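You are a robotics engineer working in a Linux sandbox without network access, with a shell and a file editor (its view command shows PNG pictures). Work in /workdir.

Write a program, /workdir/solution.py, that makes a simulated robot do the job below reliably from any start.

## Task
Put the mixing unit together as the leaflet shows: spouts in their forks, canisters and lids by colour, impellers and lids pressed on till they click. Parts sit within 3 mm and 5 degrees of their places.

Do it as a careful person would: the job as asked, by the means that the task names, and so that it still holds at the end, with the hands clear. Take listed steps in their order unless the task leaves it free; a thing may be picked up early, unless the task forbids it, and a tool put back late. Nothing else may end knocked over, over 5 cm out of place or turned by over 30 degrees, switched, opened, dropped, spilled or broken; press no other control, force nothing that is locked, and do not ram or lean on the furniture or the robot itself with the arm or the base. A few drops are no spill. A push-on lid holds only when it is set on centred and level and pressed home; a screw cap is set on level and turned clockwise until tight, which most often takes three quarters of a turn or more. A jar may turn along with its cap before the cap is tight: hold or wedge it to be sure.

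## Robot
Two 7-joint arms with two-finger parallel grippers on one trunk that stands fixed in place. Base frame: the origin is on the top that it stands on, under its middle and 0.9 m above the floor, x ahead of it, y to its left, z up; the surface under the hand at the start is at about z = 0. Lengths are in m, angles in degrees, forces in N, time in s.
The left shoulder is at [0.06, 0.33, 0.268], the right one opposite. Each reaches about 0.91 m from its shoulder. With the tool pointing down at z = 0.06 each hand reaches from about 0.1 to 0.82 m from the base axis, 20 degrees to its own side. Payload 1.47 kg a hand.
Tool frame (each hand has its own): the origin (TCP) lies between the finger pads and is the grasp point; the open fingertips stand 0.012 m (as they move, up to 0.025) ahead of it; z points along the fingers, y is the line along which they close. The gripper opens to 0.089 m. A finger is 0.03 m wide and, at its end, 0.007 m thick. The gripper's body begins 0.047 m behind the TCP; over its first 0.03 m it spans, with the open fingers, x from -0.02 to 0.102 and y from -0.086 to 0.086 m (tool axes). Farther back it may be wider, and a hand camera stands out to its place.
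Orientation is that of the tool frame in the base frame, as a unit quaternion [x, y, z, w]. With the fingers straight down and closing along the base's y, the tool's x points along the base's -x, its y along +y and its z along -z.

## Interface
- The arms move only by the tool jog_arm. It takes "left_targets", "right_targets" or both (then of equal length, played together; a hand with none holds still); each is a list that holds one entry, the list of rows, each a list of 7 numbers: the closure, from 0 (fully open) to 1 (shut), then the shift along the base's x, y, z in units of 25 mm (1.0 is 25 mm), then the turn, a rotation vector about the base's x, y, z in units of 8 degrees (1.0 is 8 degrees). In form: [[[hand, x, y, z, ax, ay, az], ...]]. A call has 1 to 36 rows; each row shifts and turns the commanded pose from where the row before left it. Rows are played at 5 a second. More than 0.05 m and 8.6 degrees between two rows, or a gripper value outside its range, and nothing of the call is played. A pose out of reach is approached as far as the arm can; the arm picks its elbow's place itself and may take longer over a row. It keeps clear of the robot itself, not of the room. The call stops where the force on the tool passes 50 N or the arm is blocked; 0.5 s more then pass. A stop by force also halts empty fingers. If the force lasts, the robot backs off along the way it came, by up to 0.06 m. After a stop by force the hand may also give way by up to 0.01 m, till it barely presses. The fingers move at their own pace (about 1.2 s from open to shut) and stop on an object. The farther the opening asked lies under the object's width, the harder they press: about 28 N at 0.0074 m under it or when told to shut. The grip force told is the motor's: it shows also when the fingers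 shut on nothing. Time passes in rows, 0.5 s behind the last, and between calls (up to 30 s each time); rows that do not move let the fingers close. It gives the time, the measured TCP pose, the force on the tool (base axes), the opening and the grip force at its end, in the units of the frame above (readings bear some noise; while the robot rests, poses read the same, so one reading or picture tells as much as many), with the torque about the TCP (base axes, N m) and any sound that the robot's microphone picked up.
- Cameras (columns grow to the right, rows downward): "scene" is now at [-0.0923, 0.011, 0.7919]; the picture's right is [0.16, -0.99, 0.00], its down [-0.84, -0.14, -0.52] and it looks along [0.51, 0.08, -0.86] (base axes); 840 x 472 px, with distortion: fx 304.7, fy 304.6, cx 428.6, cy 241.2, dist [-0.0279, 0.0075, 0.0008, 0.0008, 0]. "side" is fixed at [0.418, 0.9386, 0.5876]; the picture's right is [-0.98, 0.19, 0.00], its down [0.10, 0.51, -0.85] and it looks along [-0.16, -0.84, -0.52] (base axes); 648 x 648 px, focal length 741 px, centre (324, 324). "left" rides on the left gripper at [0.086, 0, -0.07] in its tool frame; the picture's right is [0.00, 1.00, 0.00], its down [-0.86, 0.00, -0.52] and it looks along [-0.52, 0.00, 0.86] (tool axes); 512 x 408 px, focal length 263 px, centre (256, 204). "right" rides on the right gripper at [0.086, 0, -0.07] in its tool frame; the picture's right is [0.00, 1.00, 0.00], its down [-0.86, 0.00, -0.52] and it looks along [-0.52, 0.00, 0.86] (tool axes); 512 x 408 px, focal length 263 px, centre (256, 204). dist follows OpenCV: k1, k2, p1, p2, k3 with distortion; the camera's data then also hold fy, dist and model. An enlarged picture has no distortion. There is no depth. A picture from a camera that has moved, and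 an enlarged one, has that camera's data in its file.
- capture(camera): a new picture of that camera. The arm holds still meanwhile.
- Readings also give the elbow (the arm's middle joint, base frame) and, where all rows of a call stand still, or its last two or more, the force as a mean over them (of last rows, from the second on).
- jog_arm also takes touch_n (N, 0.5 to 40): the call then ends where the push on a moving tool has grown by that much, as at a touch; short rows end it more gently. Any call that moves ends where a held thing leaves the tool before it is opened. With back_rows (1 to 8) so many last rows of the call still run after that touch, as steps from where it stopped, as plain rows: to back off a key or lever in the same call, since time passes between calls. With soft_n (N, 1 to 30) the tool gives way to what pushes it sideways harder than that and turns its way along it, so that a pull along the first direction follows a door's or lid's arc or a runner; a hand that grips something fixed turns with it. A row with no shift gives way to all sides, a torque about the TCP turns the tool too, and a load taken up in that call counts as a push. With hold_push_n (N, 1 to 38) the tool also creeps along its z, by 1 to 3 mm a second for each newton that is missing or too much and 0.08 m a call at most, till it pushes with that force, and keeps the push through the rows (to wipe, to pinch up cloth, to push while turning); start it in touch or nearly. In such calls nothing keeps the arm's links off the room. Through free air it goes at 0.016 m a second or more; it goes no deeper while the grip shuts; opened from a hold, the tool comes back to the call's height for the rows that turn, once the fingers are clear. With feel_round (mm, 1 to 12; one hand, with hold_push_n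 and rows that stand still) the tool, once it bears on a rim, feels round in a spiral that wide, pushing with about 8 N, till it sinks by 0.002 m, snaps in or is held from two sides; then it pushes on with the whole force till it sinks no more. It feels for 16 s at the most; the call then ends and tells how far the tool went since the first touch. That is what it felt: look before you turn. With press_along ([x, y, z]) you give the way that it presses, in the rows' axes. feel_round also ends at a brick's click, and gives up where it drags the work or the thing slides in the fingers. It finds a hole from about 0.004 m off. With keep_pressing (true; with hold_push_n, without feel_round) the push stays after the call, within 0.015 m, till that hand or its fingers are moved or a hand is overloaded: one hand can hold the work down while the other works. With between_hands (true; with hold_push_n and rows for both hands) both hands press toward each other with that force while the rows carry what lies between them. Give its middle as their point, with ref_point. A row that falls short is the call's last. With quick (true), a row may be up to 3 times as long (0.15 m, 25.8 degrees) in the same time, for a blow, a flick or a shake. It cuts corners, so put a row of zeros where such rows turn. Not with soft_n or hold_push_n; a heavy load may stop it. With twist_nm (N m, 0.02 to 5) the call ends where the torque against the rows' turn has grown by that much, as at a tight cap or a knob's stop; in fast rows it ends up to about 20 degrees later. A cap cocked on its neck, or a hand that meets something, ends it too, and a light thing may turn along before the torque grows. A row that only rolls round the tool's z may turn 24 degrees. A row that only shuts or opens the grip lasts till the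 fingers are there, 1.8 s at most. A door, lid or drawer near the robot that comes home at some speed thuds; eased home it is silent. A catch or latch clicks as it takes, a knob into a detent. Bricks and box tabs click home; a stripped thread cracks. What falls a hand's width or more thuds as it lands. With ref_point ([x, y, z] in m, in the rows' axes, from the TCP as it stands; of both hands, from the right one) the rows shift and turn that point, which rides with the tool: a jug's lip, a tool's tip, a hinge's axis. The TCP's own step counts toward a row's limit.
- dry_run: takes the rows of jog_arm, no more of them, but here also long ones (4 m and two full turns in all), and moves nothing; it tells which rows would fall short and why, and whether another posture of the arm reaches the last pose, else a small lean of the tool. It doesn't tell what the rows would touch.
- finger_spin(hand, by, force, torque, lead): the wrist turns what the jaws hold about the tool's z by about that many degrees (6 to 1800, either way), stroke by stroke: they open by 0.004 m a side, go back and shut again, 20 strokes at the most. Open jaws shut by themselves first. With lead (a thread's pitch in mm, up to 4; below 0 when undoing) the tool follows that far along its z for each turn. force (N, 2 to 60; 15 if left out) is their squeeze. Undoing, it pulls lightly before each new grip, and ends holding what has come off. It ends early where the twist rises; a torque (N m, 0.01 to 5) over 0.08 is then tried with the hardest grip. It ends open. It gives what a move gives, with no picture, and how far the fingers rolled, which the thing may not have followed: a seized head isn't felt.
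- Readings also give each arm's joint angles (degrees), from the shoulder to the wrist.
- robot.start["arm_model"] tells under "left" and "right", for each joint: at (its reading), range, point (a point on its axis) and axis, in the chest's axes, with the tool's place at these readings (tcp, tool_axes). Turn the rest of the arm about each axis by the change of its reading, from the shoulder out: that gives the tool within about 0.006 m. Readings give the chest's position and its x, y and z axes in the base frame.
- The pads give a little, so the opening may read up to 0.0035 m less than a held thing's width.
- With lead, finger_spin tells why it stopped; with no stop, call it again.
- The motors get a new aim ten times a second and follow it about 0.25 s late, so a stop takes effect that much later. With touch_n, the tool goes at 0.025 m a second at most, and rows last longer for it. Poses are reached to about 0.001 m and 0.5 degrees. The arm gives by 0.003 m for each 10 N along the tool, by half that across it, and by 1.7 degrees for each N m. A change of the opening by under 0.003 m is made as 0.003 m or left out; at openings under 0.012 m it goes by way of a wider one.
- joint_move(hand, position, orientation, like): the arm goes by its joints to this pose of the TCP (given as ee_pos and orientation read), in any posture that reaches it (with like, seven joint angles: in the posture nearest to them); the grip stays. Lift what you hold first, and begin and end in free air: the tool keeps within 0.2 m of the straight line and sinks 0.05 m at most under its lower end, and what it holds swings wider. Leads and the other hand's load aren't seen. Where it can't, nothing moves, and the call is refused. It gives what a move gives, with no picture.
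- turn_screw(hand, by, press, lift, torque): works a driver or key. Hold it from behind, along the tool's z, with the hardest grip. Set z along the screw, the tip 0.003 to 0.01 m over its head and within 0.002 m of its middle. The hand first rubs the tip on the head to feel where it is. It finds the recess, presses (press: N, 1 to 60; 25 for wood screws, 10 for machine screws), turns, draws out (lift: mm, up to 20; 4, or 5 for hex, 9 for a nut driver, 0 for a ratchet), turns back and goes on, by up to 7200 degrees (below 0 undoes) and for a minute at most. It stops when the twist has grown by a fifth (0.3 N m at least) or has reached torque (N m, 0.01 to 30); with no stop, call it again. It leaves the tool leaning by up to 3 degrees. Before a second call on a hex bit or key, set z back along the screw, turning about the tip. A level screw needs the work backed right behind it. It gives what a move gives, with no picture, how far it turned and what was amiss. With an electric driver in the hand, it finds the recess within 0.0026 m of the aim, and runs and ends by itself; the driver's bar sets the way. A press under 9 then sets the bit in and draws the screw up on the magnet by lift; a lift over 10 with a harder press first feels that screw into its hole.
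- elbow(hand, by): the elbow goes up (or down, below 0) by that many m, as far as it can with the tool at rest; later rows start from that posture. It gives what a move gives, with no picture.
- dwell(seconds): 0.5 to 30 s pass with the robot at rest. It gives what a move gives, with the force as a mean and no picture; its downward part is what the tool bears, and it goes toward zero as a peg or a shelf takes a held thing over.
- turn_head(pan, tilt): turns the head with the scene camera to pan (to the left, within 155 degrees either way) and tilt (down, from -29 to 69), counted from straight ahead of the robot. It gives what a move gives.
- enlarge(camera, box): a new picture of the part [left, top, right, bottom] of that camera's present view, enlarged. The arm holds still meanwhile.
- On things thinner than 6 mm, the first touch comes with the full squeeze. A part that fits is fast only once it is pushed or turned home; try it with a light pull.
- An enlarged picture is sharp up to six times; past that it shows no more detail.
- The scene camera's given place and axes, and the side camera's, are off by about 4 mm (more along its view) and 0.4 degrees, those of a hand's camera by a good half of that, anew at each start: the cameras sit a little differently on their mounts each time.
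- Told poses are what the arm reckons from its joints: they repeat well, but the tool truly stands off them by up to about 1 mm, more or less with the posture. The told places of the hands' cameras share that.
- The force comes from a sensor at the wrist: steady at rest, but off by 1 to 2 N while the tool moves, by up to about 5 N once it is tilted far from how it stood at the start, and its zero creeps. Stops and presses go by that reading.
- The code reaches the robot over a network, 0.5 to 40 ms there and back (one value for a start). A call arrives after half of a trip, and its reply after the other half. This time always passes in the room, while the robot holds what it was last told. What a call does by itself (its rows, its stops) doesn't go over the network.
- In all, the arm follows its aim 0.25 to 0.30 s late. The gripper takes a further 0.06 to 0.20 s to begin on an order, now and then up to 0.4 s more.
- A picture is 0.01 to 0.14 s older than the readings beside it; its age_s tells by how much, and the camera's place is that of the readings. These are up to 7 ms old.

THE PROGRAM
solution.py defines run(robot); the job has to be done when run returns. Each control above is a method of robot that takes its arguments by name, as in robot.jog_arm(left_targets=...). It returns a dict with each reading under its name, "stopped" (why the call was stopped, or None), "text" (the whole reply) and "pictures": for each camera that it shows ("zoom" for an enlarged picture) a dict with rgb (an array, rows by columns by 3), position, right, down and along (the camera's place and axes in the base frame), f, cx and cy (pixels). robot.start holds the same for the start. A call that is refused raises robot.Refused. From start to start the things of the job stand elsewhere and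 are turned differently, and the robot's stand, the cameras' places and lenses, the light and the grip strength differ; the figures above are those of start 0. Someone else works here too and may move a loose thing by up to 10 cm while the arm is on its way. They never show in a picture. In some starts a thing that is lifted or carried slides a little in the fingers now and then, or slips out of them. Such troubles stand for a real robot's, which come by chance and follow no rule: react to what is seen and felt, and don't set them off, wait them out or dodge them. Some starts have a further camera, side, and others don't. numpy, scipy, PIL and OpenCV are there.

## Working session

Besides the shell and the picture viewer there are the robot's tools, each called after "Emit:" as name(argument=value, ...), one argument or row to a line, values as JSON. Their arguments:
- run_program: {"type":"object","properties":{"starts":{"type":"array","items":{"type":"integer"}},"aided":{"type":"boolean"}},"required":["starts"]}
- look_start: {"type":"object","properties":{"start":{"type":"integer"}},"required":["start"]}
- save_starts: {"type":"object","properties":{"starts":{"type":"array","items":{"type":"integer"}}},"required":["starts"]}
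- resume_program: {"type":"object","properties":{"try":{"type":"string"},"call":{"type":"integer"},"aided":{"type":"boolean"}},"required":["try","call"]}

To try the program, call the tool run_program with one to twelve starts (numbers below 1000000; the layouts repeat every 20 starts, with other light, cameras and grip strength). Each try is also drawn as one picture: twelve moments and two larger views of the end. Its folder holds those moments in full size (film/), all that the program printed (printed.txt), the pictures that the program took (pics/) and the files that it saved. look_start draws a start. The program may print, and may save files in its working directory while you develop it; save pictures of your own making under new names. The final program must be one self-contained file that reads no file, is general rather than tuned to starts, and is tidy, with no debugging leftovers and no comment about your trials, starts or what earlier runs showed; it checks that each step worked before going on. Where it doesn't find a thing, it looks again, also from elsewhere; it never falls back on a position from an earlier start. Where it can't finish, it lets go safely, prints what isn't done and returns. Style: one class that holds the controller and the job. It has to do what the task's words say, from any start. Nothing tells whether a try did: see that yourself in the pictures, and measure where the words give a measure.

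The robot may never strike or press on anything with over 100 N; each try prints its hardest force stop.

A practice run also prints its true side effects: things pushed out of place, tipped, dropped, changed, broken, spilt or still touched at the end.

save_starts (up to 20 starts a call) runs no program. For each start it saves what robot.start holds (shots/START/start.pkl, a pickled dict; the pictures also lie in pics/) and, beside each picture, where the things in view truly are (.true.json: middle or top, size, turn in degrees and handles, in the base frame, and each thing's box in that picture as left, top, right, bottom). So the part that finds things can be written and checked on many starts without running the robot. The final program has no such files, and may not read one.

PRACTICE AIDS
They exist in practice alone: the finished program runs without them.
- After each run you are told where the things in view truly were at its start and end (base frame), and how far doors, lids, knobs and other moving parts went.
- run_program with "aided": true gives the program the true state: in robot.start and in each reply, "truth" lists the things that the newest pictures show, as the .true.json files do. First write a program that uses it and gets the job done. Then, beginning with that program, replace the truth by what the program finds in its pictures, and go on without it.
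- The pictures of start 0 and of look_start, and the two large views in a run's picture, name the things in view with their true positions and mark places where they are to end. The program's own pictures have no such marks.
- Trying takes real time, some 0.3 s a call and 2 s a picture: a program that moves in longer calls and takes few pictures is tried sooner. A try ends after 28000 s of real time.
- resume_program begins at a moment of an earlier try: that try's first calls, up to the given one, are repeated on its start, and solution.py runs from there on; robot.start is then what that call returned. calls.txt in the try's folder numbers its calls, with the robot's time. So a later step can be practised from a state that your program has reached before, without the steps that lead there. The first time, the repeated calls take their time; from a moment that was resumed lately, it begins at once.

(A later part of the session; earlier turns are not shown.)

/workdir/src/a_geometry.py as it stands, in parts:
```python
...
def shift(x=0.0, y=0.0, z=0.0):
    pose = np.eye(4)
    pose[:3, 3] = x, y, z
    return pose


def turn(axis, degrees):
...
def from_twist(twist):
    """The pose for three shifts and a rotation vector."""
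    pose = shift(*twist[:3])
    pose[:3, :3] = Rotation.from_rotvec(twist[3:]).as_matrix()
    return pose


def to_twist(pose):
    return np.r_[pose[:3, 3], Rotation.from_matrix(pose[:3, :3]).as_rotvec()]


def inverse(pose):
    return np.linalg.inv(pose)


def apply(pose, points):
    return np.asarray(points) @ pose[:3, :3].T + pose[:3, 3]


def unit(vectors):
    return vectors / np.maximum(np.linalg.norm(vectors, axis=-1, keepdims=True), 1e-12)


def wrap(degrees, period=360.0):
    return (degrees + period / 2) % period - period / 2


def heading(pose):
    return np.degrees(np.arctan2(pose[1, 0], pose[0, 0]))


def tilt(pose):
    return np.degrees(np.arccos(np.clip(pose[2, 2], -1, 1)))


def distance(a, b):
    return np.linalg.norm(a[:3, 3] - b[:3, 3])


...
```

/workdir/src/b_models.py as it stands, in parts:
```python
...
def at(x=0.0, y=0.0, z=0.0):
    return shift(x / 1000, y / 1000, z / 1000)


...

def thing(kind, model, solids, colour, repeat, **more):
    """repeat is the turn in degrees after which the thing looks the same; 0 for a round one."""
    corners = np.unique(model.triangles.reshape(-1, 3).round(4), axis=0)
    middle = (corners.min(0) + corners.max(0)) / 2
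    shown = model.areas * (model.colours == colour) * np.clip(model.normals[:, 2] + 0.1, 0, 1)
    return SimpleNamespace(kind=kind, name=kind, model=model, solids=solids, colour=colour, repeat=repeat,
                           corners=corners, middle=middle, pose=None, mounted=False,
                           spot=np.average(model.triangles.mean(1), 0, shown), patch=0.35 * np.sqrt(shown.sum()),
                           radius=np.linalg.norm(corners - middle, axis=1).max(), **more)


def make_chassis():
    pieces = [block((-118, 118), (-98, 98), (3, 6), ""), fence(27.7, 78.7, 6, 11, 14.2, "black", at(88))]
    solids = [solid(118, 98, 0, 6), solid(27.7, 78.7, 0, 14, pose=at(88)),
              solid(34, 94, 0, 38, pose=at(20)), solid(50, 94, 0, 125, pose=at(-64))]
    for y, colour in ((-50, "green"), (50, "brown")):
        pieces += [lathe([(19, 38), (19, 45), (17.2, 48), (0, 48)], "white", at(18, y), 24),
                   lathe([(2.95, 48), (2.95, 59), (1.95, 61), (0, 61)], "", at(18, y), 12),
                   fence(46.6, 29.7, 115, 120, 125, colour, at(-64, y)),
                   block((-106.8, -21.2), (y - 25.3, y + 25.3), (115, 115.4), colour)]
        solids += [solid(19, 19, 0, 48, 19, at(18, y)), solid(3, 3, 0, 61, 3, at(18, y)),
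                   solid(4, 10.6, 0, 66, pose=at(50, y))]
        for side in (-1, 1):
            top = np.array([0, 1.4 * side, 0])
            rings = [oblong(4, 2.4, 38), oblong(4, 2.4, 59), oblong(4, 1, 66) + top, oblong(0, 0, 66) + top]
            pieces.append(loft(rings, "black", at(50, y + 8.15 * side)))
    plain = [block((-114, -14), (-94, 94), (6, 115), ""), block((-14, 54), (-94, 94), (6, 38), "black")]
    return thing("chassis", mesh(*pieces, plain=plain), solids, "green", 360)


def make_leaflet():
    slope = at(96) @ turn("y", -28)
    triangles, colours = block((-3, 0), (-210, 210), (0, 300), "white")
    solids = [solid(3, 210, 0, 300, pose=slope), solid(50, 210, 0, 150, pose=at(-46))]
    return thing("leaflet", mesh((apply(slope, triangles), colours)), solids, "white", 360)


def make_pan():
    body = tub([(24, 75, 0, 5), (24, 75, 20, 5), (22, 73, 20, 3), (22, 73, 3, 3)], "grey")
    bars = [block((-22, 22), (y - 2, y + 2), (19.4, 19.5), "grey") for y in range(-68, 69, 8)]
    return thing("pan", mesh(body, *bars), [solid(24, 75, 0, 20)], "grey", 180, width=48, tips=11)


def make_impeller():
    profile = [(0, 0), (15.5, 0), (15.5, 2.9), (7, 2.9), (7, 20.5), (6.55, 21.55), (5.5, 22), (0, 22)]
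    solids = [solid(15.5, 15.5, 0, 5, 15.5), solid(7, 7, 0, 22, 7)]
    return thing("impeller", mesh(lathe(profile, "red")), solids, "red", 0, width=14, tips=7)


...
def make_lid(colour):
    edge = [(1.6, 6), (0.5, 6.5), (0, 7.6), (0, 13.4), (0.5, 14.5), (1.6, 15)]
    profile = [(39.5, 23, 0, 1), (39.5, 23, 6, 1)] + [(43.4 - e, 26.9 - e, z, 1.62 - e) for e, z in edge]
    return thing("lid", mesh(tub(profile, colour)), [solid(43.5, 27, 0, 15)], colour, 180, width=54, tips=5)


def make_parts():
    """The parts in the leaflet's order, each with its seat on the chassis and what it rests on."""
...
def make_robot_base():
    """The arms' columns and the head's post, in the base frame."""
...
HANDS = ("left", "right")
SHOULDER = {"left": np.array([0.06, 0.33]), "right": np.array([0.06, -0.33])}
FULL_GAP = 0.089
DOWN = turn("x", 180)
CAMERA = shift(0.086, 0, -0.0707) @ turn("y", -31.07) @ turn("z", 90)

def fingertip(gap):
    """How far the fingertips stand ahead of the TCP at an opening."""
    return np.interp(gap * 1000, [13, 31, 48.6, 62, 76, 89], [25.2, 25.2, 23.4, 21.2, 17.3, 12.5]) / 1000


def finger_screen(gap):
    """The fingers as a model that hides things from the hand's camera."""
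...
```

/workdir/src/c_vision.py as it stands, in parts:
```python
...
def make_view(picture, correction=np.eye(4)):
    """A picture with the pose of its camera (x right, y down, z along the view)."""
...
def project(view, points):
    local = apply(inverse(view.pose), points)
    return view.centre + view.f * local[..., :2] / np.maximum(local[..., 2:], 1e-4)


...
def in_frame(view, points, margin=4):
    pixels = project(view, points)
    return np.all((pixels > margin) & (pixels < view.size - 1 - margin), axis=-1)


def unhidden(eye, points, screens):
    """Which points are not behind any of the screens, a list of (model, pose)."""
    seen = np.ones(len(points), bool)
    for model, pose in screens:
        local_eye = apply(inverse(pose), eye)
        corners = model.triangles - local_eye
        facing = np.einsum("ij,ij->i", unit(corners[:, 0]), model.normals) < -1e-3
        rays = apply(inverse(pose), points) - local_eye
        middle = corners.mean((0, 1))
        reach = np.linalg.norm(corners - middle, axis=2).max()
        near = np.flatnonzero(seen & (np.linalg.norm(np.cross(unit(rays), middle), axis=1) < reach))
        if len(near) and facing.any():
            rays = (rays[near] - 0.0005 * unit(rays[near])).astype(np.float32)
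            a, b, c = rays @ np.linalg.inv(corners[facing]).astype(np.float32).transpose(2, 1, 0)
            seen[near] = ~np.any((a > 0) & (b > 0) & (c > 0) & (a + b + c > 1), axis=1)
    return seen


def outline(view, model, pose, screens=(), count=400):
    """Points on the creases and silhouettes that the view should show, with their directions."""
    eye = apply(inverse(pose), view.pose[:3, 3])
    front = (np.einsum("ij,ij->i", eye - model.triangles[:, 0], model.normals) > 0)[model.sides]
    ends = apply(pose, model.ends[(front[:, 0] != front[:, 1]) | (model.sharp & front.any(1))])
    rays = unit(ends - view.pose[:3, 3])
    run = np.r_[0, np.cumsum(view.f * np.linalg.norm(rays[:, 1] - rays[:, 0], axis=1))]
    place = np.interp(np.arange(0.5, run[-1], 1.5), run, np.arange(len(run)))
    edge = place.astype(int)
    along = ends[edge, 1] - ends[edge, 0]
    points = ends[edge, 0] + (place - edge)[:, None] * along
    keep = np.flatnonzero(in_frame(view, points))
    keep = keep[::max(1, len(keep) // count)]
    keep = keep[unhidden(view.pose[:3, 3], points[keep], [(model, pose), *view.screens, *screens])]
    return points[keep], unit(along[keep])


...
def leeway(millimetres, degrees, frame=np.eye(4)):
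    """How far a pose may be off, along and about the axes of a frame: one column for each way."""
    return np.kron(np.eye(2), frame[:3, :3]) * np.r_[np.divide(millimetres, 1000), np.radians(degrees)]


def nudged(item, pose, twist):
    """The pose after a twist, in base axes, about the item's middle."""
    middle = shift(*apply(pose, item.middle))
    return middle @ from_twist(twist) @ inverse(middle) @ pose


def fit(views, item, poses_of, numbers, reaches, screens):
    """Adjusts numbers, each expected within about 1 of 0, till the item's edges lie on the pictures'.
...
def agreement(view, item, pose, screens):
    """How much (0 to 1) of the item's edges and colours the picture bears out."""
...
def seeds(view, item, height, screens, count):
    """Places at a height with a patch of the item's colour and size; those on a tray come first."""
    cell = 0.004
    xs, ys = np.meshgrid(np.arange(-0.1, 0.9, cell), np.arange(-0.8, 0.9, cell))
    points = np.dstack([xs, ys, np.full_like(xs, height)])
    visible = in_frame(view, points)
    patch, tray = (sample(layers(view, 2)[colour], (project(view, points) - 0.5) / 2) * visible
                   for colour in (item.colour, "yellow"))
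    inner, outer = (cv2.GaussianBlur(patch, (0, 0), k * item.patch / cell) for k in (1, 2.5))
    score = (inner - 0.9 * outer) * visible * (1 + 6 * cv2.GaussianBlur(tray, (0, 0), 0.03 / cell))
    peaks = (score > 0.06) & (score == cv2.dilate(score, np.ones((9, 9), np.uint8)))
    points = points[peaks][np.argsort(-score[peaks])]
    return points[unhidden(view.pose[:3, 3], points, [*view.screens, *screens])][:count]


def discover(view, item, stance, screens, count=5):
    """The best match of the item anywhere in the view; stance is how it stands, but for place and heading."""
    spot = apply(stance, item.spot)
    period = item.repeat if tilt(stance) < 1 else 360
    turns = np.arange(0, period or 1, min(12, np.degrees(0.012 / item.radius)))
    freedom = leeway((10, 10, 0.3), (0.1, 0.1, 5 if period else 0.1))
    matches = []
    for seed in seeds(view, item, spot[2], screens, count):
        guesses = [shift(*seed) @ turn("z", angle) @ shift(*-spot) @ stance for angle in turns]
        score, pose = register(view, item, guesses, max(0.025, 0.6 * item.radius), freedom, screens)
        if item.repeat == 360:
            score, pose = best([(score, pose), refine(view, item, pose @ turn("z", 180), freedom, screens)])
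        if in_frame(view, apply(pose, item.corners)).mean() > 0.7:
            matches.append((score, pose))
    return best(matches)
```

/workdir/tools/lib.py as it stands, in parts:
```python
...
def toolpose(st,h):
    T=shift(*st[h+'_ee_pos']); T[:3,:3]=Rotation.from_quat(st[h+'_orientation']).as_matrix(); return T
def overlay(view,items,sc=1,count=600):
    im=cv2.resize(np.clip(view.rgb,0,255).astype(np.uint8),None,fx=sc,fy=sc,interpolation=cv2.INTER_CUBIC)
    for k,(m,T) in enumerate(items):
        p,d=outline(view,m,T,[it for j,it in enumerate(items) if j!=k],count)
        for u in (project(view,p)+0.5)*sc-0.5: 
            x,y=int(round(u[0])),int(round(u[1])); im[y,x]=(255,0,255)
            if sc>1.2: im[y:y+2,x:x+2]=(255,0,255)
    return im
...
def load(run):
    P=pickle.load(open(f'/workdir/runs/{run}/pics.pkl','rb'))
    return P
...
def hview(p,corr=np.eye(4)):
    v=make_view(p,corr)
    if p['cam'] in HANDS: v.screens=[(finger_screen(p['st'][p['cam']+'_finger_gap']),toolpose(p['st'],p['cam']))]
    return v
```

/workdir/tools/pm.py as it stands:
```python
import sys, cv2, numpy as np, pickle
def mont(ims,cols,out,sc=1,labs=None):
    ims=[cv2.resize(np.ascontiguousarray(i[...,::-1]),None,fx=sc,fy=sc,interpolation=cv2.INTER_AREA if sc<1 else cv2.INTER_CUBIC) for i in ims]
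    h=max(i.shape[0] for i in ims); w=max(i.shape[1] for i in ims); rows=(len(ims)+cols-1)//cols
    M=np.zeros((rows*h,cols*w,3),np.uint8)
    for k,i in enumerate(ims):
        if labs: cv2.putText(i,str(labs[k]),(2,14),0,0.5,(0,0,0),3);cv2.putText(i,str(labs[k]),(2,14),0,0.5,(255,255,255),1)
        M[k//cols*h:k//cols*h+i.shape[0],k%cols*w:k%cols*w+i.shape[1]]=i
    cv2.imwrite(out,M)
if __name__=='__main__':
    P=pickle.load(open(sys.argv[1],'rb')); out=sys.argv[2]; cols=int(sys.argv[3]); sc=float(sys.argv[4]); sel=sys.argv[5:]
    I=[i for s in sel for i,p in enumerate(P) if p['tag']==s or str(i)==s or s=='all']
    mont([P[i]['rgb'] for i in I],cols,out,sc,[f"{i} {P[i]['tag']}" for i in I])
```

```bash
cd /workdir && python - <<'E'
s=open('src/c_vision.py').read()
s=s.replace('''"""Which points are not behind any of the screens, a list of (model, pose)."""
    seen = np.ones(len(points), bool)
    for model, pose in screens:
''','''"""Which points are not behind any of the screens, things with a model and a pose."""
    seen = np.ones(len(points), bool)
    for screen in screens:
        model, pose = screen.model, screen.pose
''')
s=s.replace('[(model, pose), *view.screens, *screens]','[SimpleNamespace(model=model, pose=pose), *view.screens, *screens]')
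s=s.replace('''    keep = keep[unhidden(view.pose[:3, 3], points[keep], [SimpleNamespace(model=model, pose=pose), *view.screens, *screens])]
''','''    keep = keep[unhidden(view, points[keep], [SimpleNamespace(model=model, pose=pose), *screens])]
''')
s=s.replace('''unhidden(view.pose[:3, 3], points, [SimpleNamespace(model=model, pose=pose), *view.screens, *screens])''','''unhidden(view, points, [SimpleNamespace(model=model, pose=pose), *screens])''')
s=s.replace('def unhidden(eye, points, screens)','def unhidden(view, points, screens)').replace('for screen in screens:','for screen in [*view.screens, *screens]:').replace('local_eye = apply(inverse(pose), eye)','local_eye = apply(inverse(pose), view.pose[:3, 3])')
s=s.replace('''    return points[unhidden(view.pose[:3, 3], points, [*view.screens, *screens])][:count]''','''    return points[unhidden(view, points, screens) & (clearance(points, screens) > 0.004)][:count]''')
s=s.replace('''        if in_frame(view, apply(pose, item.corners)).mean() > 0.7:''','''        if in_frame(view, apply(pose, item.corners)).mean() > 0.7 and clearance(apply(pose, item.spot), screens) > 0:''')
open('src/c_vision.py','w').write(s)
s=open('src/b_models.py').read()
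s=s.replace('width=14, tips=7','width=14, tips=8').replace('width=54, tips=5','width=54, tips=6').replace('width=48, tips=11','width=48, tips=13')
s=s.replace('''def thing(kind''','''def clearance(points, things):
    """How far each point is from the nearest of the things; below 0 inside one."""
    nearest = np.full(np.shape(points)[:-1], np.inf)
    for item in things:
        for frame, half, corner in item.solids:
            x, y, z = np.moveaxis(np.abs(apply(inverse(item.pose @ frame), points)) - half, -1, 0)
            nearest = np.minimum(nearest, beyond(beyond(x + corner, y + corner) - corner, z))
    return nearest


def beyond(a, b):
    """The signed distance from a square corner, given those from its two sides."""
    return np.hypot(np.maximum(a, 0), np.maximum(b, 0)) + np.minimum(np.maximum(a, b), 0)


def thing(kind''')
s+='''

def hand_points(gap):
    """Points on the outside of the hand, in the tool frame."""
    pad, tip = gap * 500, fingertip(gap) * 1000
    knuckle = [np.interp(gap * 1000, (13, 56, 89), values) for values in ((59, 76, 87), (-44, -55, -70))]
    sheets = [((-16, -8, 0, 8, 16), (pad, tip), (pad + 7.5, tip), 2),
              ((-16, 16), (pad + 7.5, tip), (pad + 7.5, tip - 42), 5),
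              ((-8, 8), (pad + 14, tip - 10), (pad + 14, tip - 42), 4),
              ((-8, 8), (pad + 14, tip - 42), knuckle, 6),
              ((-24, 0, 24), (8, -47), (53, -47), 4),
              ((-57, -30, 30), (20, -83), (20, -120), 2),
              ((76, 92, 108), (14, -66), (14, -100), 2),
              ((-35, 35), (35, -150), (35, -290), 5)]
    return np.array([(x, side * y, z) for xs, start, end, count in sheets
                     for x in xs for y, z in np.linspace(start, end, count) for side in (-1, 1)]) / 1000


def grips(part):
    """Ways to hold a part: the tool's pose in the part's frame, and a cost for being unusual."""
    spins = {"pan": (90,), "canister": (0, 180), "chamber": (0, 180, -20, 20, 160, 200, -40, 40)}
    offsets = {"pan": (0, -20, 20), "canister": (0, -15, 15), "lid": (0, -12, 12)}
    for spin, offset, lean in itertools.product(spins.get(part.kind, (0,)), offsets.get(part.kind, (0,)),
                                                (0, -12, 12, -24, 24, -36, 36)):
        corner = np.sign(lean) * max(2, 16 - 0.6 * abs(lean))
        grip = (turn("z", spin) @ at(offset + corner, 0, part.tips) @ turn("y", lean)
                @ shift(-0.016 * np.sign(lean), 0, fingertip(part.width / 1000)) @ DOWN)
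        yield grip, abs(lean) / 10 + abs(offset) / 15 + abs(wrap(spin, 180)) / 30


def alike(part, pose):
    """The poses in which the part looks as it does in this one."""
    return np.array([pose @ turn("z", angle) for angle in range(0, 360, part.repeat or 10)])


def polar(hand, tool):
    """The wrist's distance and bearing from the shoulder, and the hand's twist against that bearing."""
    x, y = apply(tool, WRIST)[:2] - SHOULDER[hand]
    bearing = np.degrees(np.arctan2(y, x))
    return np.hypot(x, y), bearing, wrap(heading(tool) - bearing)


def strain(hand, tool):
    """A cost for a pose near the ends of the arm's reach or of the wrist's turn."""
    radius, _, twist = polar(hand, tool)
    excess = [(abs(twist) - 120) / 28, (0.23 - radius) / 0.03, (radius - 0.5) / 0.12]
    return radius + np.sum(np.maximum(excess, 0) ** 2)


def between(start, end, share):
    """The pose that share of the way from start to end."""
    return start @ from_twist(share * to_twist(inverse(start) @ end))


def sweep(hand, start, start_twist, end):
    """Poses from start to end that swing round the shoulder and never wind the wrist past its stop."""
    a, b = (np.array([*polar(hand, tool), apply(tool, WRIST)[2]]) for tool in (start, end))
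    a[2] = start_twist
    leans = [turn("z", -heading(tool)) @ shift(*-tool[:3, 3]) @ tool for tool in (start, end)]
    count = max(abs(b[1] + b[2] - a[1] - a[2]) / 7.5, distance(start, end) / 0.04, 1)
    poses = []
    for share in np.linspace(0, 1, int(np.ceil(count)) + 1):
        radius, bearing, twist, height = a + share * (b - a)
        poses.append(shift(*SHOULDER[hand], height) @ turn("z", bearing) @ shift(radius) @ turn("z", twist)
                     @ between(*leans, share) @ shift(*-WRIST))
    return poses
'''
s=s.replace('''FULL_GAP = 0.089
''','''SIDE = {"left": 1, "right": -1}
WRIST = np.array([0, 0, -0.247])
FULL_GAP = 0.089
''')
open('src/b_models.py','w').write(s)
s=open('src/a_geometry.py').read()
s=s.replace('''    return np.asarray(points) @ pose[:3, :3].T + pose[:3, 3]
''','''    return np.asarray(points) @ pose[:3, :3].T + pose[:3, 3]


def apply_each(poses, points):
    return np.array([apply(pose, points) for pose in poses])
''')
open('src/a_geometry.py','w').write(s)
s=open('tools/lib.py').read()
s=s.replace("v.screens=[(finger_screen(p['st'][p['cam']+'_finger_gap']),toolpose(p['st'],p['cam']))]","v.screens=[SimpleNamespace(model=finger_screen(p['st'][p['cam']+'_finger_gap']),pose=toolpose(p['st'],p['cam']))]")
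s=s.replace("[it for j,it in enumerate(items) if j!=k]","[SimpleNamespace(model=it[0],pose=it[1]) for j,it in enumerate(items) if j!=k]")
open('tools/lib.py','w').write(s)
E
cat > src/z_job.py <<'E'


# -------------------------------------------------------------------------------------- the job

class Assembler:
    """The controller and the job. A step that doesn't work raises RuntimeError."""

    def __init__(self, robot):
        self.robot = robot
        self.state = robot.start
        self.aim = {hand: self.tool(hand) for hand in HANDS}
        self.opening = dict.fromkeys(HANDS, FULL_GAP)
        self.parked = dict.fromkeys(HANDS, False)
        self.correction = dict.fromkeys(("scene", *HANDS), np.eye(4))
        self.base, self.chassis, self.leaflet = make_robot_base(), make_chassis(), make_leaflet()
        self.parts = make_parts()
        self.trays = []
        self.hand = None
        self.held = None
        self.hold = None

    # ---------------------------------------------------------------------------------- readings

    def tool(self, hand=None):
        hand = hand or self.hand
        pose = shift(*self.state[f"{hand}_ee_pos"])
        pose[:3, :3] = Rotation.from_quat(self.state[f"{hand}_orientation"]).as_matrix()
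        return pose

    def gap(self):
        return self.state[f"{self.hand}_finger_gap"]

    def others(self, *left_out):
        """All things whose places are known, but for those named."""
        things = [self.base, self.chassis, self.leaflet, *self.parts]
        return [item for item in things if item.pose is not None and not any(item is x for x in left_out)]

    def put(self, item, pose):
        """Notes where a thing is. Mounted parts go along with the chassis."""
        item.pose = pose
        if item is self.held:
            self.hold = inverse(self.tool()) @ pose
        for part in self.parts:
            if part.mounted:
                part.pose = self.chassis.pose @ part.seat

    # ------------------------------------------------------------------------------------ moving

    def rows(self, poses, length=0.045, angle=8.2):
        """Rows that lead the working hand from its aim through the poses, and the pose after each."""
        rows, passed = [], [self.aim[self.hand]]
        for pose in poses:
            start = passed[-1]
            step = pose[:3, 3] - start[:3, 3]
            swing = Rotation.from_matrix(pose[:3, :3] @ start[:3, :3].T).as_rotvec(degrees=True)
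            count = int(max(np.linalg.norm(step) / length, np.linalg.norm(swing) / angle)) + 1
            row = np.r_[1 - self.opening[self.hand] / FULL_GAP, step / count / 0.025, swing / count / 8]
            rows += [row.tolist()] * count
            passed += [between(start, pose, (i + 1) / count) for i in range(count)]
        return rows, passed[1:]

    def move(self, poses, **options):
        """Moves the working hand through the poses. Tells whether a touch, if asked for, ended it."""
        rows, passed = self.rows(poses, 0.005 if "touch_n" in options else 0.045)
        self.parked[self.hand] = False
        for first in range(0, len(rows), 36):
            self.state = self.robot.jog_arm(**{f"{self.hand}_targets": [rows[first:first + 36]]}, **options)
            tool, goal, stopped = self.tool(), passed[first:first + 36][-1], self.state["stopped"]
            touched = bool(stopped) and "as much as was asked" in stopped
            astray = distance(tool, goal) > 0.004 and "hold_push_n" not in options
            self.aim[self.hand] = tool if stopped or astray or "hold_push_n" in options else between(goal, tool, 0.3)
            if self.held:
                self.held.pose = tool @ self.hold
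                if self.gap() < self.held.width / 1000 - 0.006:
                    self.held = None
                    raise RuntimeError("it slipped out of the fingers")
            if touched:
                return True
            if stopped and "hold_push_n" not in options or astray:
                raise RuntimeError(stopped or "the arm fell short")
        return False

    def set_opening(self, opening):
        self.opening[self.hand] = min(opening, FULL_GAP)
        self.move([self.aim[self.hand]])

    def route(self, end):
        """Poses that take the working hand, with its load, to the end pose over all that is known."""
        start = self.aim[self.hand]
        wound = SIDE[self.hand] * self.state[f"{self.hand}_joint angles"][6]
        twist = wound + wrap(polar(self.hand, start)[2] - wound)
        points = hand_points(max(self.gap(), self.opening[self.hand]))
        if self.held:
            points = np.r_[points, apply(self.hold, self.held.corners[::3])]
        others = self.others(self.held, self.base)
        wanted = min(0.02, clearance(apply(end, points), others).min() - 0.002)
        for height in np.arange(min(start[2, 3], end[2, 3], 0.3), 0.36, 0.015):
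            first, last = (shift(z=max(0, height - pose[2, 3])) @ pose for pose in (start, end))
            poses = sweep(self.hand, first, twist, last)
            if clearance(apply_each(poses, points), others).min() > wanted:
                break
        return poses + [end]

    def travel(self, end):
        self.move(self.route(end))

    def reaches(self, *poses):
        """Whether the working hand can travel to the first pose and go on through the others."""
        way = self.route(poses[0])
        rows, _ = self.rows([*way[:-2:2], *way[-2:], *poses[1:]], 1, 90)
        reply = self.robot.dry_run(**{f"{self.hand}_targets": [rows]})
        return not any("fall short" in key for key in reply)

    def park(self, hand):
        if not self.parked[hand]:
            self.hand, self.opening[hand] = hand, FULL_GAP
            self.travel(shift(*SHOULDER[hand], 0.3) @ turn("z", 60 * SIDE[hand]) @ shift(0.38)
                        @ turn("z", -80 * SIDE[hand]) @ DOWN)
            self.parked[hand] = True

    def use(self, hand):
        """Makes this the working hand, with the other one out of its way."""
        self.park(HANDS[hand == "left"])
        self.hand = hand

    # ----------------------------------------------------------------------------------- looking

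    def look(self, camera=None, points=None, spread=0.8):
        """A view that takes in the points, or else spread focal lengths to each side."""
        camera = camera or self.hand
        whole = make_view(self.robot.start["pictures"][camera])
        middle, half = whole.centre, spread * whole.f * whole.size / whole.size[0]
        if points is not None:
            whole.pose = self.tool(camera) @ CAMERA
            pixels = project(whole, points).clip(0, whole.size)
            middle = (pixels.min(0) + pixels.max(0)) / 2
            half = whole.size * np.clip(np.max((np.ptp(pixels, axis=0) + 40) / whole.size), 0.3, 1) / 2
        middle = np.clip(middle, half, whole.size - half)
        box = np.r_[middle - half, middle + half].round().astype(int).tolist()
        view = make_view(self.robot.enlarge(camera=camera, box=box)["pictures"]["zoom"], self.correction[camera])
        if camera in HANDS:
            view.screens = [SimpleNamespace(model=finger_screen(self.gap()), pose=self.tool())]
        return view

    def face(self, point, reach, twists):
        """Points the hand's camera at a point from that far away, at the first twist that is possible."""
        bearing = polar(self.hand, shift(*point))[1]
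        for twist in twists:
            tool = turn("z", bearing + twist) @ DOWN
            tool = shift(*point - apply(tool @ CAMERA, (0, 0, reach))) @ tool
            roomy = clearance(apply(tool, hand_points(FULL_GAP)), self.others(self.held)).min() > 0.025
            if roomy and polar(self.hand, tool)[0] > 0.2 and self.reaches(tool):
                self.travel(tool)
                return True
        return False

    def track(self, view, item, radius=0.008):
        """Measures a thing that is near where it was last seen. Tells whether it is there."""
        if item is self.held:
            freedom = leeway((3, 0.5, 3), (0.5, 5, 3 if item.kind == "chamber" else 0.5), self.tool())
        elif item is self.chassis:
            freedom = leeway((5, 5, 0.5), (0.1, 0.1, 2))
        else:
            freedom = leeway((5, 5, 1), (0.5, 0.5, 3 if item.repeat else 0.1))
        score, pose = register(view, item, [item.pose], radius, freedom, self.others(item))
        if score > 0.3:
            self.put(item, pose)
        return score > 0.3

    def spot(self, view, item):
        """Looks for a thing anywhere in the view. Tells whether it was found."""
        stance = at(z=0 if item in (self.chassis, self.leaflet) else 4)
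        score, pose = discover(view, item, stance, self.others(item))
        if score > item.sure:
            self.put(item, pose)
        return score > item.sure

    def overview(self):
        """Finds the chassis, the leaflet and the trays with the head's camera."""
        for hand in HANDS:
            self.park(hand)
        for pan, down in ((0, 56), (20, 62), (-20, 62), (0, 45)):
            self.state = self.robot.turn_head(pan=pan, tilt=down)
            view = self.look("scene", spread=0.72)
            if self.leaflet.pose is None:
                self.spot(view, self.leaflet)
            self.trays += list(seeds(view, SimpleNamespace(colour="yellow", patch=0.08), 0, [], 2))
            if self.spot(view, self.chassis):
                return
        raise RuntimeError("the chassis is not to be seen")

    def calibrate(self):
        """Finds how the hand's camera truly sits, from views of the chassis from three sides."""
        views, seen = [], []
        for twist in -SIDE[self.hand] * np.array([100, 0, -100]):
            if self.face(apply(self.chassis.pose, (0, 0, 0.085)), 0.26, twist * np.array([1, 0.7, 1.3, 0.4])):
                view = self.look(points=apply(self.chassis.pose, self.chassis.corners))
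                if self.track(view, self.chassis, 0.025) or self.spot(view, self.chassis):
                    views.append(view)
                    seen.append(self.chassis.pose)
        if len(views) < 2:
            raise RuntimeError("the chassis is not where it was")
        rough = shift(*np.mean(seen, axis=0)[:2, 3]) @ turn("z", heading(seen[-1]))
        mount, stand = leeway((3, 3, 3), (0.3, 0.3, 0.3)), leeway((5, 5, 0.01), (0.01, 0.01, 1))

        def poses_of(numbers):
            pose = nudged(self.chassis, rough, stand @ numbers[6:])
            return [view.pose @ inverse(view.pose @ from_twist(mount @ numbers[:6])) @ pose for view in views]

        others = self.others(self.chassis)
        numbers = fit(views, self.chassis, poses_of, np.zeros(12), (6, 5, 4, 3, 2.5, 2, 1.5, 1, 1, 1), others)
        if min(agreement(view, self.chassis, pose, others) for view, pose in zip(views, poses_of(numbers))) < 0.35:
            raise RuntimeError("the views of the chassis don't agree")
        self.correction[self.hand] = self.correction[self.hand] @ from_twist(mount @ numbers[:6])
        self.put(self.chassis, nudged(self.chassis, rough, stand @ numbers[6:]))

    def search(self, wanted, places):
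        """Looks down on one place after another till all the wanted parts are found."""
        for place in places:
            if all(part.pose is not None for part in wanted):
                return
            self.use(min(HANDS, key=lambda hand: polar(hand, shift(*place))[0]))
            self.opening[self.hand] = FULL_GAP
            if self.face(place, 0.36, (0, 45, -45, 90, -90)):
                view = self.look()
                for part in wanted:
                    if part.pose is None:
                        self.spot(view, part)

    # ------------------------------------------------------------------------------------ taking

    def costs(self, part, tools, opening, least):
        """For each tool pose a cost for how near the hand comes to other things; infinite if too near."""
        points = apply_each(tools, hand_points(opening))
        room = np.minimum(clearance(points, self.others(part)), points[..., 2] + 0.004).min(1)
        return np.where(room < least, np.inf, (np.clip(0.012 - room, 0, 1) / 0.006) ** 2)

    def plan(self, part):
        """Chooses the hand, and returns the tool's pose for taking the part and the part's on its seat."""
        options, seats = [], alike(part, self.chassis.pose @ part.seat)
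        for grip, cost in grips(part):
            picks, places = alike(part, part.pose) @ grip, shift(z=part.drop) @ seats @ grip
            pick_costs = cost + self.costs(part, picks, part.width / 1000 + 0.012, 0.002)
            place_costs = self.costs(part, places, part.width / 1000 + 0.003, -0.001)
            place_costs += [abs(wrap(heading(place) - heading(self.chassis.pose))) / 80 for place in places]
            for hand in HANDS:
                total = np.add.outer(pick_costs + [strain(hand, pick) for pick in picks],
                                     place_costs + [strain(hand, place) for place in places])
                options += [(total[i, j] + 0.3 * (hand != self.hand), hand, picks[i], places[j], seats[j])
                            for i, j in np.argwhere(total < 40)]
        failed = {hand: [] for hand in HANDS}
        for _, hand, pick, place, seat in sorted(options, key=lambda option: option[0]):
            if len(failed[hand]) < 20 and not any(distance(bad, tool) < 0.03 and np.abs(bad - tool).max() < 0.19
                                                  for bad in failed[hand] for tool in (pick, place)):
                self.use(hand)
                bad = next((tool for tool in (pick, place) if not self.reaches(tool @ shift(z=-HOVER), tool)), None)
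                if bad is None:
                    return pick, seat
                failed[hand].append(bad)
        raise RuntimeError("no hand can take it where it lies")

    def take(self, part):
        """Takes the part up. Returns the pose that it is to have on the chassis, in the chassis' frame."""
        pick, seat = self.plan(part)
        planned, grip = part.pose, inverse(part.pose) @ pick
        self.opening[self.hand] = part.width / 1000 + 0.012
        self.travel(pick @ shift(z=-HOVER))
        view = self.look(spread=0.6)
        if not self.track(view, part):
            if not self.spot(view, part):
                part.pose = None
            raise RuntimeError("it is not where it was")
        pick = part.pose @ grip
        self.move([pick @ shift(z=0.02 - HOVER), pick], touch_n=5)
        if distance(self.tool(), pick) > 0.005:
            raise RuntimeError("something is in the fingers' way")
        planned = part.pose
        if not self.track(self.look(points=apply(part.pose, part.corners)), part) or distance(planned, part.pose) > 0.003:
            raise RuntimeError("it is not between the fingers")
        self.set_opening(0)
        if abs(self.gap() - part.width / 1000) > 0.004:
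            raise RuntimeError("the fingers did not close on it")
        self.held, self.hold = part, inverse(self.tool()) @ part.pose
        self.hold[1, 3] = 0
        self.move([shift(z=0.012) @ self.aim[self.hand], shift(z=0.012) @ self.aim[self.hand] @ shift(z=-0.04)])
        return inverse(self.chassis.pose) @ seat

    # ---------------------------------------------------------------------------------- mounting

    def over(self, seat, height):
        """The tool's pose that holds the part that high above its seat."""
        return shift(z=height) @ self.chassis.pose @ seat @ inverse(self.hold)

    def height_over(self, seat):
        return (self.tool() @ self.hold - self.chassis.pose @ seat)[2, 3]

    def bring(self, part, seat):
        """Carries the part to just above its seat, seen to be in line with it."""
        top = max(apply(item.pose, item.corners)[:, 2].max() for item in self.others(part, self.base, self.leaflet))
        self.travel(self.over(seat, max(top + 0.015 - seat[2, 3], 0.04)))
        view = self.look(spread=0.95)
        if not (self.track(view, self.chassis) or self.spot(view, self.chassis)):
            raise RuntimeError("the chassis is not where it was")
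        if not self.track(view, part):
            raise RuntimeError("it has turned in the fingers")
        for _ in range(4):
            goal = self.over(seat, 0.02)
            self.move([between(self.aim[self.hand], goal, 0.5), goal])
            around = shift(*apply(part.pose, part.middle)) @ np.diag([0.05, 0.05, 0.04, 1])
            view = self.look(points=np.r_[apply(part.pose, part.corners), apply(around, [*np.eye(3), *-np.eye(3)])])
            if not (self.track(view, part, 0.004) and self.track(view, self.chassis, 0.004)):
                raise RuntimeError("it can't be seen over its seat")
            if distance(self.over(seat, 0.02), goal) < 0.003:
                return
        raise RuntimeError("it keeps shifting in the fingers")

    def insert(self, part, seat):
        """Lowers the part onto its seat by touch, and presses it home if it is one that clicks."""
        self.move([self.over(seat, 0.016), self.over(seat, part.drop or -0.004)], touch_n=5)
        if part.clicks:
            self.move([self.aim[self.hand]] * 12, hold_push_n=38)
        elif self.height_over(seat) > part.drop + 0.002:
            self.move([self.aim[self.hand]] * 5, hold_push_n=10, feel_round=2)

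    def let_go(self, part):
        self.held = None
        self.set_opening(part.width / 1000 + (0.003 if part.drop else 0.008))
        self.move([self.aim[self.hand] @ shift(z=-0.045)])

    def check(self, part):
        """Looks whether the part sits on its seat."""
        view = self.look(spread=0.6)
        self.track(view, self.chassis, 0.004)
        seat = part.pose = self.chassis.pose @ part.seat
        if not self.track(view, part, 0.004):
            raise RuntimeError("it is not on its seat")
        part.mounted = True
        self.put(self.chassis, self.chassis.pose)

    def mount(self, part):
        if part.pose is None:
            self.search([part], self.trays)
        seat = self.take(part)
        self.bring(part, seat)
        self.insert(part, seat)
        self.let_go(part)
        self.check(part)

    def run(self):
        self.overview()
        for hand in reversed(HANDS):
            self.use(hand)
            try:
                self.calibrate()
            except RuntimeError as setback:
                print(setback)
                self.calibrate()
            self.search(self.parts, [max(self.trays, key=lambda place: SIDE[hand] * place[1])])
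        for part in self.parts:
            for attempt in range(3):
                try:
                    self.mount(part)
                    break
                except RuntimeError as setback:
                    print(f"{part.name}: {setback}")
                    if "not where it was" not in str(setback) or self.held:
                        self.look(spread=0.95)
                        return


def run(robot):
    Assembler(robot).run()
E
python - <<'E'
s=open('/workdir/src/b_models.py').read()
s=s.replace('''def thing(kind, model, solids, colour, repeat, **more):''','''def thing(kind, model, solids, colour, repeat, sure=0.45, drop=0.0, clicks=False, **more):''')
s=s.replace("pose=None, mounted=False,","pose=None, mounted=False, sure=sure, drop=drop, clicks=clicks,")
s=s.replace('solids, "green", 360)','solids, "green", 360, sure=0.3)').replace('solids, "white", 360)','solids, "white", 360, sure=0.3)')
s=s.replace('width=48, tips=13','width=48, tips=13, drop=0.0095').replace('width=14, tips=8','width=14, tips=8, clicks=True').replace('width=54, tips=6','width=54, tips=6, clicks=True')
s=s.replace("FULL_GAP = 0.089\n","FULL_GAP = 0.089\nHOVER = 0.07\n")
open('/workdir/src/b_models.py','w').write(s)
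s=open('/workdir/src/z_job.py').read()
s=s.replace("0 if item in (self.chassis, self.leaflet) else 4",'0 if item.kind in ("chassis", "leaflet") else 4')
open('/workdir/src/z_job.py','w').write(s)
E
cat > tools/devhook.py <<'E'


# ---- DEV HOOKS
import pickle, time, traceback
_LOG=open('log.txt','w'); _PICS=[]; _A=[None]
def _log(*a): print(*a,file=_LOG,flush=True)
def _f(T): 
    t=to_twist(T); return '['+' '.join(f'{v:.1f}' for v in np.r_[t[:3]*1000,np.degrees(t[3:])])+']'
def _p(T): return f'({T[0,3]*1000:.1f},{T[1,3]*1000:.1f},{T[2,3]*1000:.1f} h{heading(T):.1f} t{min(tilt(T),180-tilt(T)):.1f})'
class _Robot:
    def __init__(s,r): s._r=r; s.start=r.start; s.Refused=r.Refused; s.n=0
    def __getattr__(s,name):
        def call(**k):
            s.n+=1
            try: r=getattr(s._r,name)(**k)
            except Exception as e: _log(f'  #{s.n}',name,'REFUSED',e); raise
            A=_A[0]; h=A.hand
            known=('ee_pos','orientation','wrist_','finger_','joint angles','elbow','chest','head pan','pictures','text','time','stopped','truth','joints allow','taken')
            ex={a:b for a,b in r.items() if not any(w in a for w in known)}
            o={a:(len(b[0]) if 'targets' in a else b) for a,b in k.items()}
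            if 'time' in r and h: _log(f'  #{s.n} t{r["time"]}',name,*[f'{a}={b}' for a,b in o.items()],np.round(np.array(r[h+'_ee_pos'])*1000,1).tolist(),'F',r[h+'_wrist_force'],'g',r[h+'_finger_gap'],'J',np.round(r[h+'_joint angles']).astype(int).tolist(),(r['stopped'] or '').replace('the force on the tool changed by as much as was asked','TOUCH')[:150].split('; the commanded')[0],ex or '')
            elif name=='dry_run' and any('short' in a for a in ex): _log(f'  #{s.n} dry',str(ex)[:260])
            return r
        return call
_register,_discover=register,discover
_depth=[0]
def register(view,item,guesses,*a):
    _depth[0]+=1; r=_register(view,item,guesses,*a); _depth[0]-=1
    if not _depth[0]:
        _log(f'    reg {item.name} {r[0]:.2f} d',_f(inverse(guesses[0])@r[1])); _PICS[view.k]['fits'].append((item.name,r[0],r[1]))
    return r
def discover(view,item,*a,**k):
    _depth[0]+=1; t=time.process_time(); r=_discover(view,item,*a,**k); _depth[0]-=1
    if r[0]>0.25: _log(f'    disc {item.name} {r[0]:.2f}',_p(r[1]),f'{time.process_time()-t:.1f}s'); _PICS[view.k]['fits'].append((item.name,r[0],r[1]))
    return r
class _Dev(Assembler):
    def look(s,camera=None,*a,**k):
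        v=super().look(camera,*a,**k); v.k=len(_PICS); cam=camera or s.hand
        _PICS.append(dict(n=s.robot.n,cam=cam,pose=v.pose,told=v.told,f=v.f,centre=v.centre,tool=s.tool(),gap=s.gap(),things={i.name:i.pose for i in s.others()},fits=[],held=s.held.name if s.held else None,step=s._step))
        _log(f'  #{s.robot.n} pic {v.k} {cam} f{v.f:.0f}'); return v
def _wrap(name):
    def f(s,*a,**k):
        lab=name+' '+' '.join(x.name for x in a if hasattr(x,'name')); _log(lab.upper() if name=='mount' else ' '+lab,s.hand); s._step=lab
        try: r=getattr(Assembler,name)(s,*a,**k)
        except RuntimeError as e:
            if not hasattr(e,'logged'): _log(' !!',e); e.logged=1
            raise
        if name=='plan': _log('    pick',s.hand,_p(r[0]),'polar',np.round(polar(s.hand,r[0]),2))
        if name=='calibrate': _log('    corr',_f(s.correction[s.hand]),'chassis',_p(s.chassis.pose))
        if name=='insert': _log('    height',round(s.height_over(a[1])*1000,2))
        return r
    setattr(_Dev,name,f)
for _n in 'overview calibrate search plan take bring insert let_go check mount press recover set_down find right_up hand_over'.split():
    if hasattr(Assembler,_n): _wrap(_n)
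def run(robot):
    t=time.time(); _A[0]=A=_Dev(_Robot(robot)); A._step=''
    try: A.run()
    except Exception: _log(traceback.format_exc()); print(traceback.format_exc()[-700:])
    finally:
        pickle.dump(_PICS,open('pics.pkl','wb')); _log('END mounted',sum(p.mounted for p in A.parts),'sim',A.state['time'],'real',round(time.time()-t),'cpu',round(time.process_time()))
E
cat > tools/build.sh <<'E'
#!/bin/bash
# build.sh [final]: concatenates src into solution.py (with dev hooks unless 'final')
cd /workdir
if [ "$1" = final ]; then cat src/*.py > solution.py; else cat src/*.py tools/devhook.py $1 > solution.py; fi
python -c "
import solution
solution.make_parts(); solution.make_chassis(); solution.make_robot_base(); print('built')"; rm -rf __pycache__
E
chmod +x tools/build.sh; tools/build.sh
```

```text
built
```

Emit:
run_program(
  starts=[5],
)

```text
start 5: the program ran to its end; ended at 73 s after 36 calls; force stops 0; side effects: none; picture: runs/007_start5/film.png
truly, at the start (base frame, m): mixer chassis middle [0.27, 0.11, 0.063], turned -90.0 degrees; mixer drip pan middle [0.195, 0.36, 0.014], turned -90.0 degrees; blue whipper chamber middle [0.204, -0.08, 0.025], turned -90.0 degrees; white mixer funnel middle [0.293, -0.075, 0.023], turned -90.0 degrees; black steam cover middle [0.38, -0.075, 0.012], turned -90.0 degrees; green tea canister middle [0.33, 0.38, 0.039], turned -90.0 degrees; blue whipper chamber middle [0.204, -0.165, 0.025], turned -90.0 degrees; white mixer funnel middle [0.293, -0.162, 0.023], turned -90.0 degrees; black steam cover middle [0.38, -0.162, 0.012], turned -90.0 degrees; brown coffee canister middle [0.331, 0.293, 0.039], turned -90.0 degrees; red impeller middle [0.174, -0.254, 0.015], turned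 -145.0 degrees; green canister lid middle [0.36, -0.25, 0.012], turned -90.0 degrees; red impeller middle [0.265, -0.247, 0.015], turned -90.0 degrees; brown canister lid middle [0.355, 0.467, 0.012], turned -90.0 degrees; mixing unit leaflet middle [0.555, -0.18, 0.133], turned -90.0 degrees; samosa middle [0.52, 0.165, 0.032], turned 90.0 degrees
truly, at the end (base frame, m): mixer chassis middle [0.27, 0.11, 0.063], turned -90.0 degrees; mixer drip pan middle [0.195, 0.36, 0.014], turned -90.0 degrees; blue whipper chamber middle [0.204, -0.08, 0.025], turned -90.0 degrees; white mixer funnel middle [0.293, -0.075, 0.023], turned -90.0 degrees; black steam cover middle [0.38, -0.075, 0.012], turned -90.0 degrees; green tea canister middle [0.33, 0.38, 0.039], turned -90.0 degrees; blue whipper chamber middle [0.204, -0.165, 0.025], turned -90.0 degrees; white mixer funnel middle [0.293, -0.162, 0.023], turned -90.0 degrees; black steam cover middle [0.38, -0.162, 0.012], turned -90.0 degrees; brown coffee canister middle [0.331, 0.293, 0.039], turned -90.0 degrees; red impeller middle [0.174, -0.254, 0.015], turned -145.0 degrees; green canister lid middle [0.36, -0.25, 0.012], turned -90.0 degrees; red impeller middle [0.265, -0.247, 0.015], turned -90.0 degrees; brown canister lid middle [0.355, 0.467, 0.012], turned -90.0 degrees; samosa middle [0.52, 0.165, 0.032], turned 90.0 degrees; yellow canister tray middle [0.28, 0.38, 0.006], turned -90.0 degrees
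the views of the chassis don't agree
"solution.py", line 879, in calibrate
    raise RuntimeError("the views of the chassis don't agree")
RuntimeError: the views of the chassis don't agree

During handling of the above exception, another exception occurred:

Traceback (most recent call last):
  File "solution.py", line 1095, in run
    try: A.run()
         ~~~~~^^
  File "solution.py", line 1023, in run
    self.calibrate()
    ~~~~~~~~~~~~~~^^
  File "solution.py", line 1082, in f
    try: r=getattr(Assembler,name)(s,*a,**k)
           ~~~~~~~~~~~~~~~~~~~~~~~^^^^^^^^^^
  File "solution.py", line 879, in calibrate
    raise RuntimeError("the views of the chassis don't agree")
RuntimeError: the views of the chassis don't agree
```

```bash
cd /workdir && cut -c1-220 runs/007_start5/log.txt | head -42; cat >> tools/lib.py <<'E'
THINGS={t.name:t for t in [make_robot_base(),make_chassis(),make_leaflet(),*make_parts()]}
def rundir(r): return sorted(glob.glob(f'/workdir/runs/*_start{r}'))[-1] if str(r).isdigit() else f'/workdir/runs/{r}'
def runview(r,k):
    d=rundir(r); m=pickle.load(open(d+'/pics.pkl','rb'))[k]
    rgb=cv2.imread(sorted(glob.glob(d+'/pics/*_zoom.png'))[k])[...,::-1].astype(np.float32)
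    v=SimpleNamespace(rgb=cv2.GaussianBlur(rgb,(0,0),0.7),told=m['told'],pose=m['pose'],f=m['f'],centre=m['centre'],size=np.array(rgb.shape[1::-1]),layers={},screens=[])
    if m['cam'] in HANDS: v.screens=[SimpleNamespace(model=finger_screen(m['gap']),pose=m['tool'])]
    T={}
    for n,p in m['things'].items(): T[n]=copy.copy(THINGS[n]); T[n].pose=p
    return v,T,m
E
cat > tools/show.py <<'E'
from lib import *
# show.py cols scale run:k[,k..] ...   (overlay of fitted things; suffix r = raw)
ims=[];labs=[]
for a in sys.argv[3:]:
    r,ks=a.split(':')
    for k in ks.split(','):
        v,T,m=runview(r,int(k.rstrip('r')))
        F={n:(s,p) for n,s,p in m['fits']} if not k.endswith('r') else {}
        ims.append(overlay(v,[(THINGS[n].model,p) for n,(s,p) in F.items()],float(sys.argv[2]),450)); labs.append(f"{r}:{k} {m['step']}")
mont(ims,int(sys.argv[1]),'/workdir/tmp/m.png',1,labs)
E
python tools/show.py 2 1 5:0,1,2,3
```

```text
 overview  None
  #1 t5.5 jog_arm left_targets=24 [249.2, 658.9, 299.8] F [0.2, -0.2, -0.3] g 0.0889 J [0, -32, -48, 123, -23, 80, -59]  
  #2 t10.9 jog_arm right_targets=24 [249.6, -658.9, 300.7] F [0.2, 0.3, 0.1] g 0.0889 J [11, -39, -53, 122, -30, 84, -52]  
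  #3 t12.0 turn_head pan=0 tilt=56 [249.9, -658.7, 300.6] F [0.0, 0.0, 0.1] g 0.0889 J [11, -39, -53, 122, -30, 84, -52]  
  #4 pic 0 scene f573
    disc leaflet 0.85 (565.5,-188.0,-0.1 h-179.6 t0.0) 2.0s
    disc chassis 0.65 (264.6,100.7,0.0 h179.2 t0.0) 1.9s
 calibrate  right
  #6 t23.7 jog_arm right_targets=36 [265.0, 88.5, 239.8] F [0.1, -0.1, 0.0] g 0.0889 J [81, -1, -17, 116, -1, 65, -93]  
  #7 t24.9 jog_arm right_targets=3 [217.8, 113.4, 236.8] F [0.3, 0.0, -0.2] g 0.0889 J [84, 0, -13, 116, 0, 65, -94]  
  #8 pic 1 right f334
    reg chassis 0.67 d [-4.4 -6.9 -0.0 0.0 0.0 0.4]
  #10 t28.8 jog_arm right_targets=16 [289.8, 151.0, 236.5] F [0.0, 0.1, 0.0] g 0.0889 J [83, 13, -21, 101, 5, 68, -3]  
  #11 pic 2 right f377
    reg chassis 0.57 d [2.6 -5.3 0.1 0.0 -0.0 0.1]
  #13 t32.7 jog_arm right_targets=16 [306.1, 84.4, 236.5] F [0.4, 0.3, -0.1] g 0.0889 J [84, 2, -25, 113, 1, 65, 93]  
  #14 pic 3 right f380
    reg chassis 0.40 d [-4.5 -0.9 -0.1 -0.0 -0.0 0.0]
    corr [0.2 -0.7 -0.7 -0.1 0.3 0.3] chassis (269.7,111.6,-0.0 h179.7 t0.0)
 search  right
  #16 t35.7 jog_arm right_targets=11 [296.5, -183.9, 237.4] F [0.4, 0.3, -0.3] g 0.0889 J [78, -50, -36, 148, -28, 78, 28]  
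  #17 pic 4 right f320
    disc tea impeller 0.79 (173.0,-251.6,4.0 h0.0 t0.0) 0.1s
    disc coffee impeller 0.71 (264.5,-245.2,4.0 h-0.0 t0.0) 0.0s
    disc tea chamber 0.74 (225.6,-77.0,4.0 h-179.9 t0.0) 0.4s
    disc coffee chamber 0.73 (224.6,-162.5,4.0 h179.6 t0.0) 0.3s
    disc tea funnel 0.83 (293.9,-72.8,4.0 h0.0 t0.0) 0.2s
    disc coffee funnel 0.79 (293.2,-160.1,4.0 h0.0 t0.0) 0.2s
    disc tea lid 1.00 (359.8,-249.2,4.0 h-0.4 t0.0) 0.1s
  #18 t46.3 jog_arm right_targets=18 [249.4, -659.2, 299.5] F [0.0, 0.3, 0.0] g 0.0889 J [40, -72, -54, 119, -55, 109, -29]  
 calibrate  left
  #20 t50.9 jog_arm left_targets=20 [229.2, 84.9, 235.9] F [0.0, 0.1, -0.1] g 0.0889 J [61, -35, -5, 147, -3, 68, -88]  
  #21 pic 5 left f311
    reg chassis 0.69 d [-3.7 -0.4 0.1 -0.0 -0.0 0.2]
  #23 t54.8 jog_arm left_targets=16 [307.5, 76.3, 236.6] F [0.2, 0.0, 0.0] g 0.0889 J [37, -23, 8, 138, 3, 65, -3]  
  #24 pic 6 left f375
    reg chassis 0.42 d [5.5 0.6 -0.0 -0.0 -0.0 0.0]
  #26 t58.8 jog_arm left_targets=16 [296.2, 149.9, 236.3] F [0.0, -0.1, 0.0] g 0.0889 J [16, -37, 18, 147, 11, 69, 80]  
  #27 pic 7 left f371
    reg chassis 0.51 d [-1.9 6.4 -0.1 0.0 -0.0 0.0]
 !! the views of the chassis don't agree
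 calibrate  left
```

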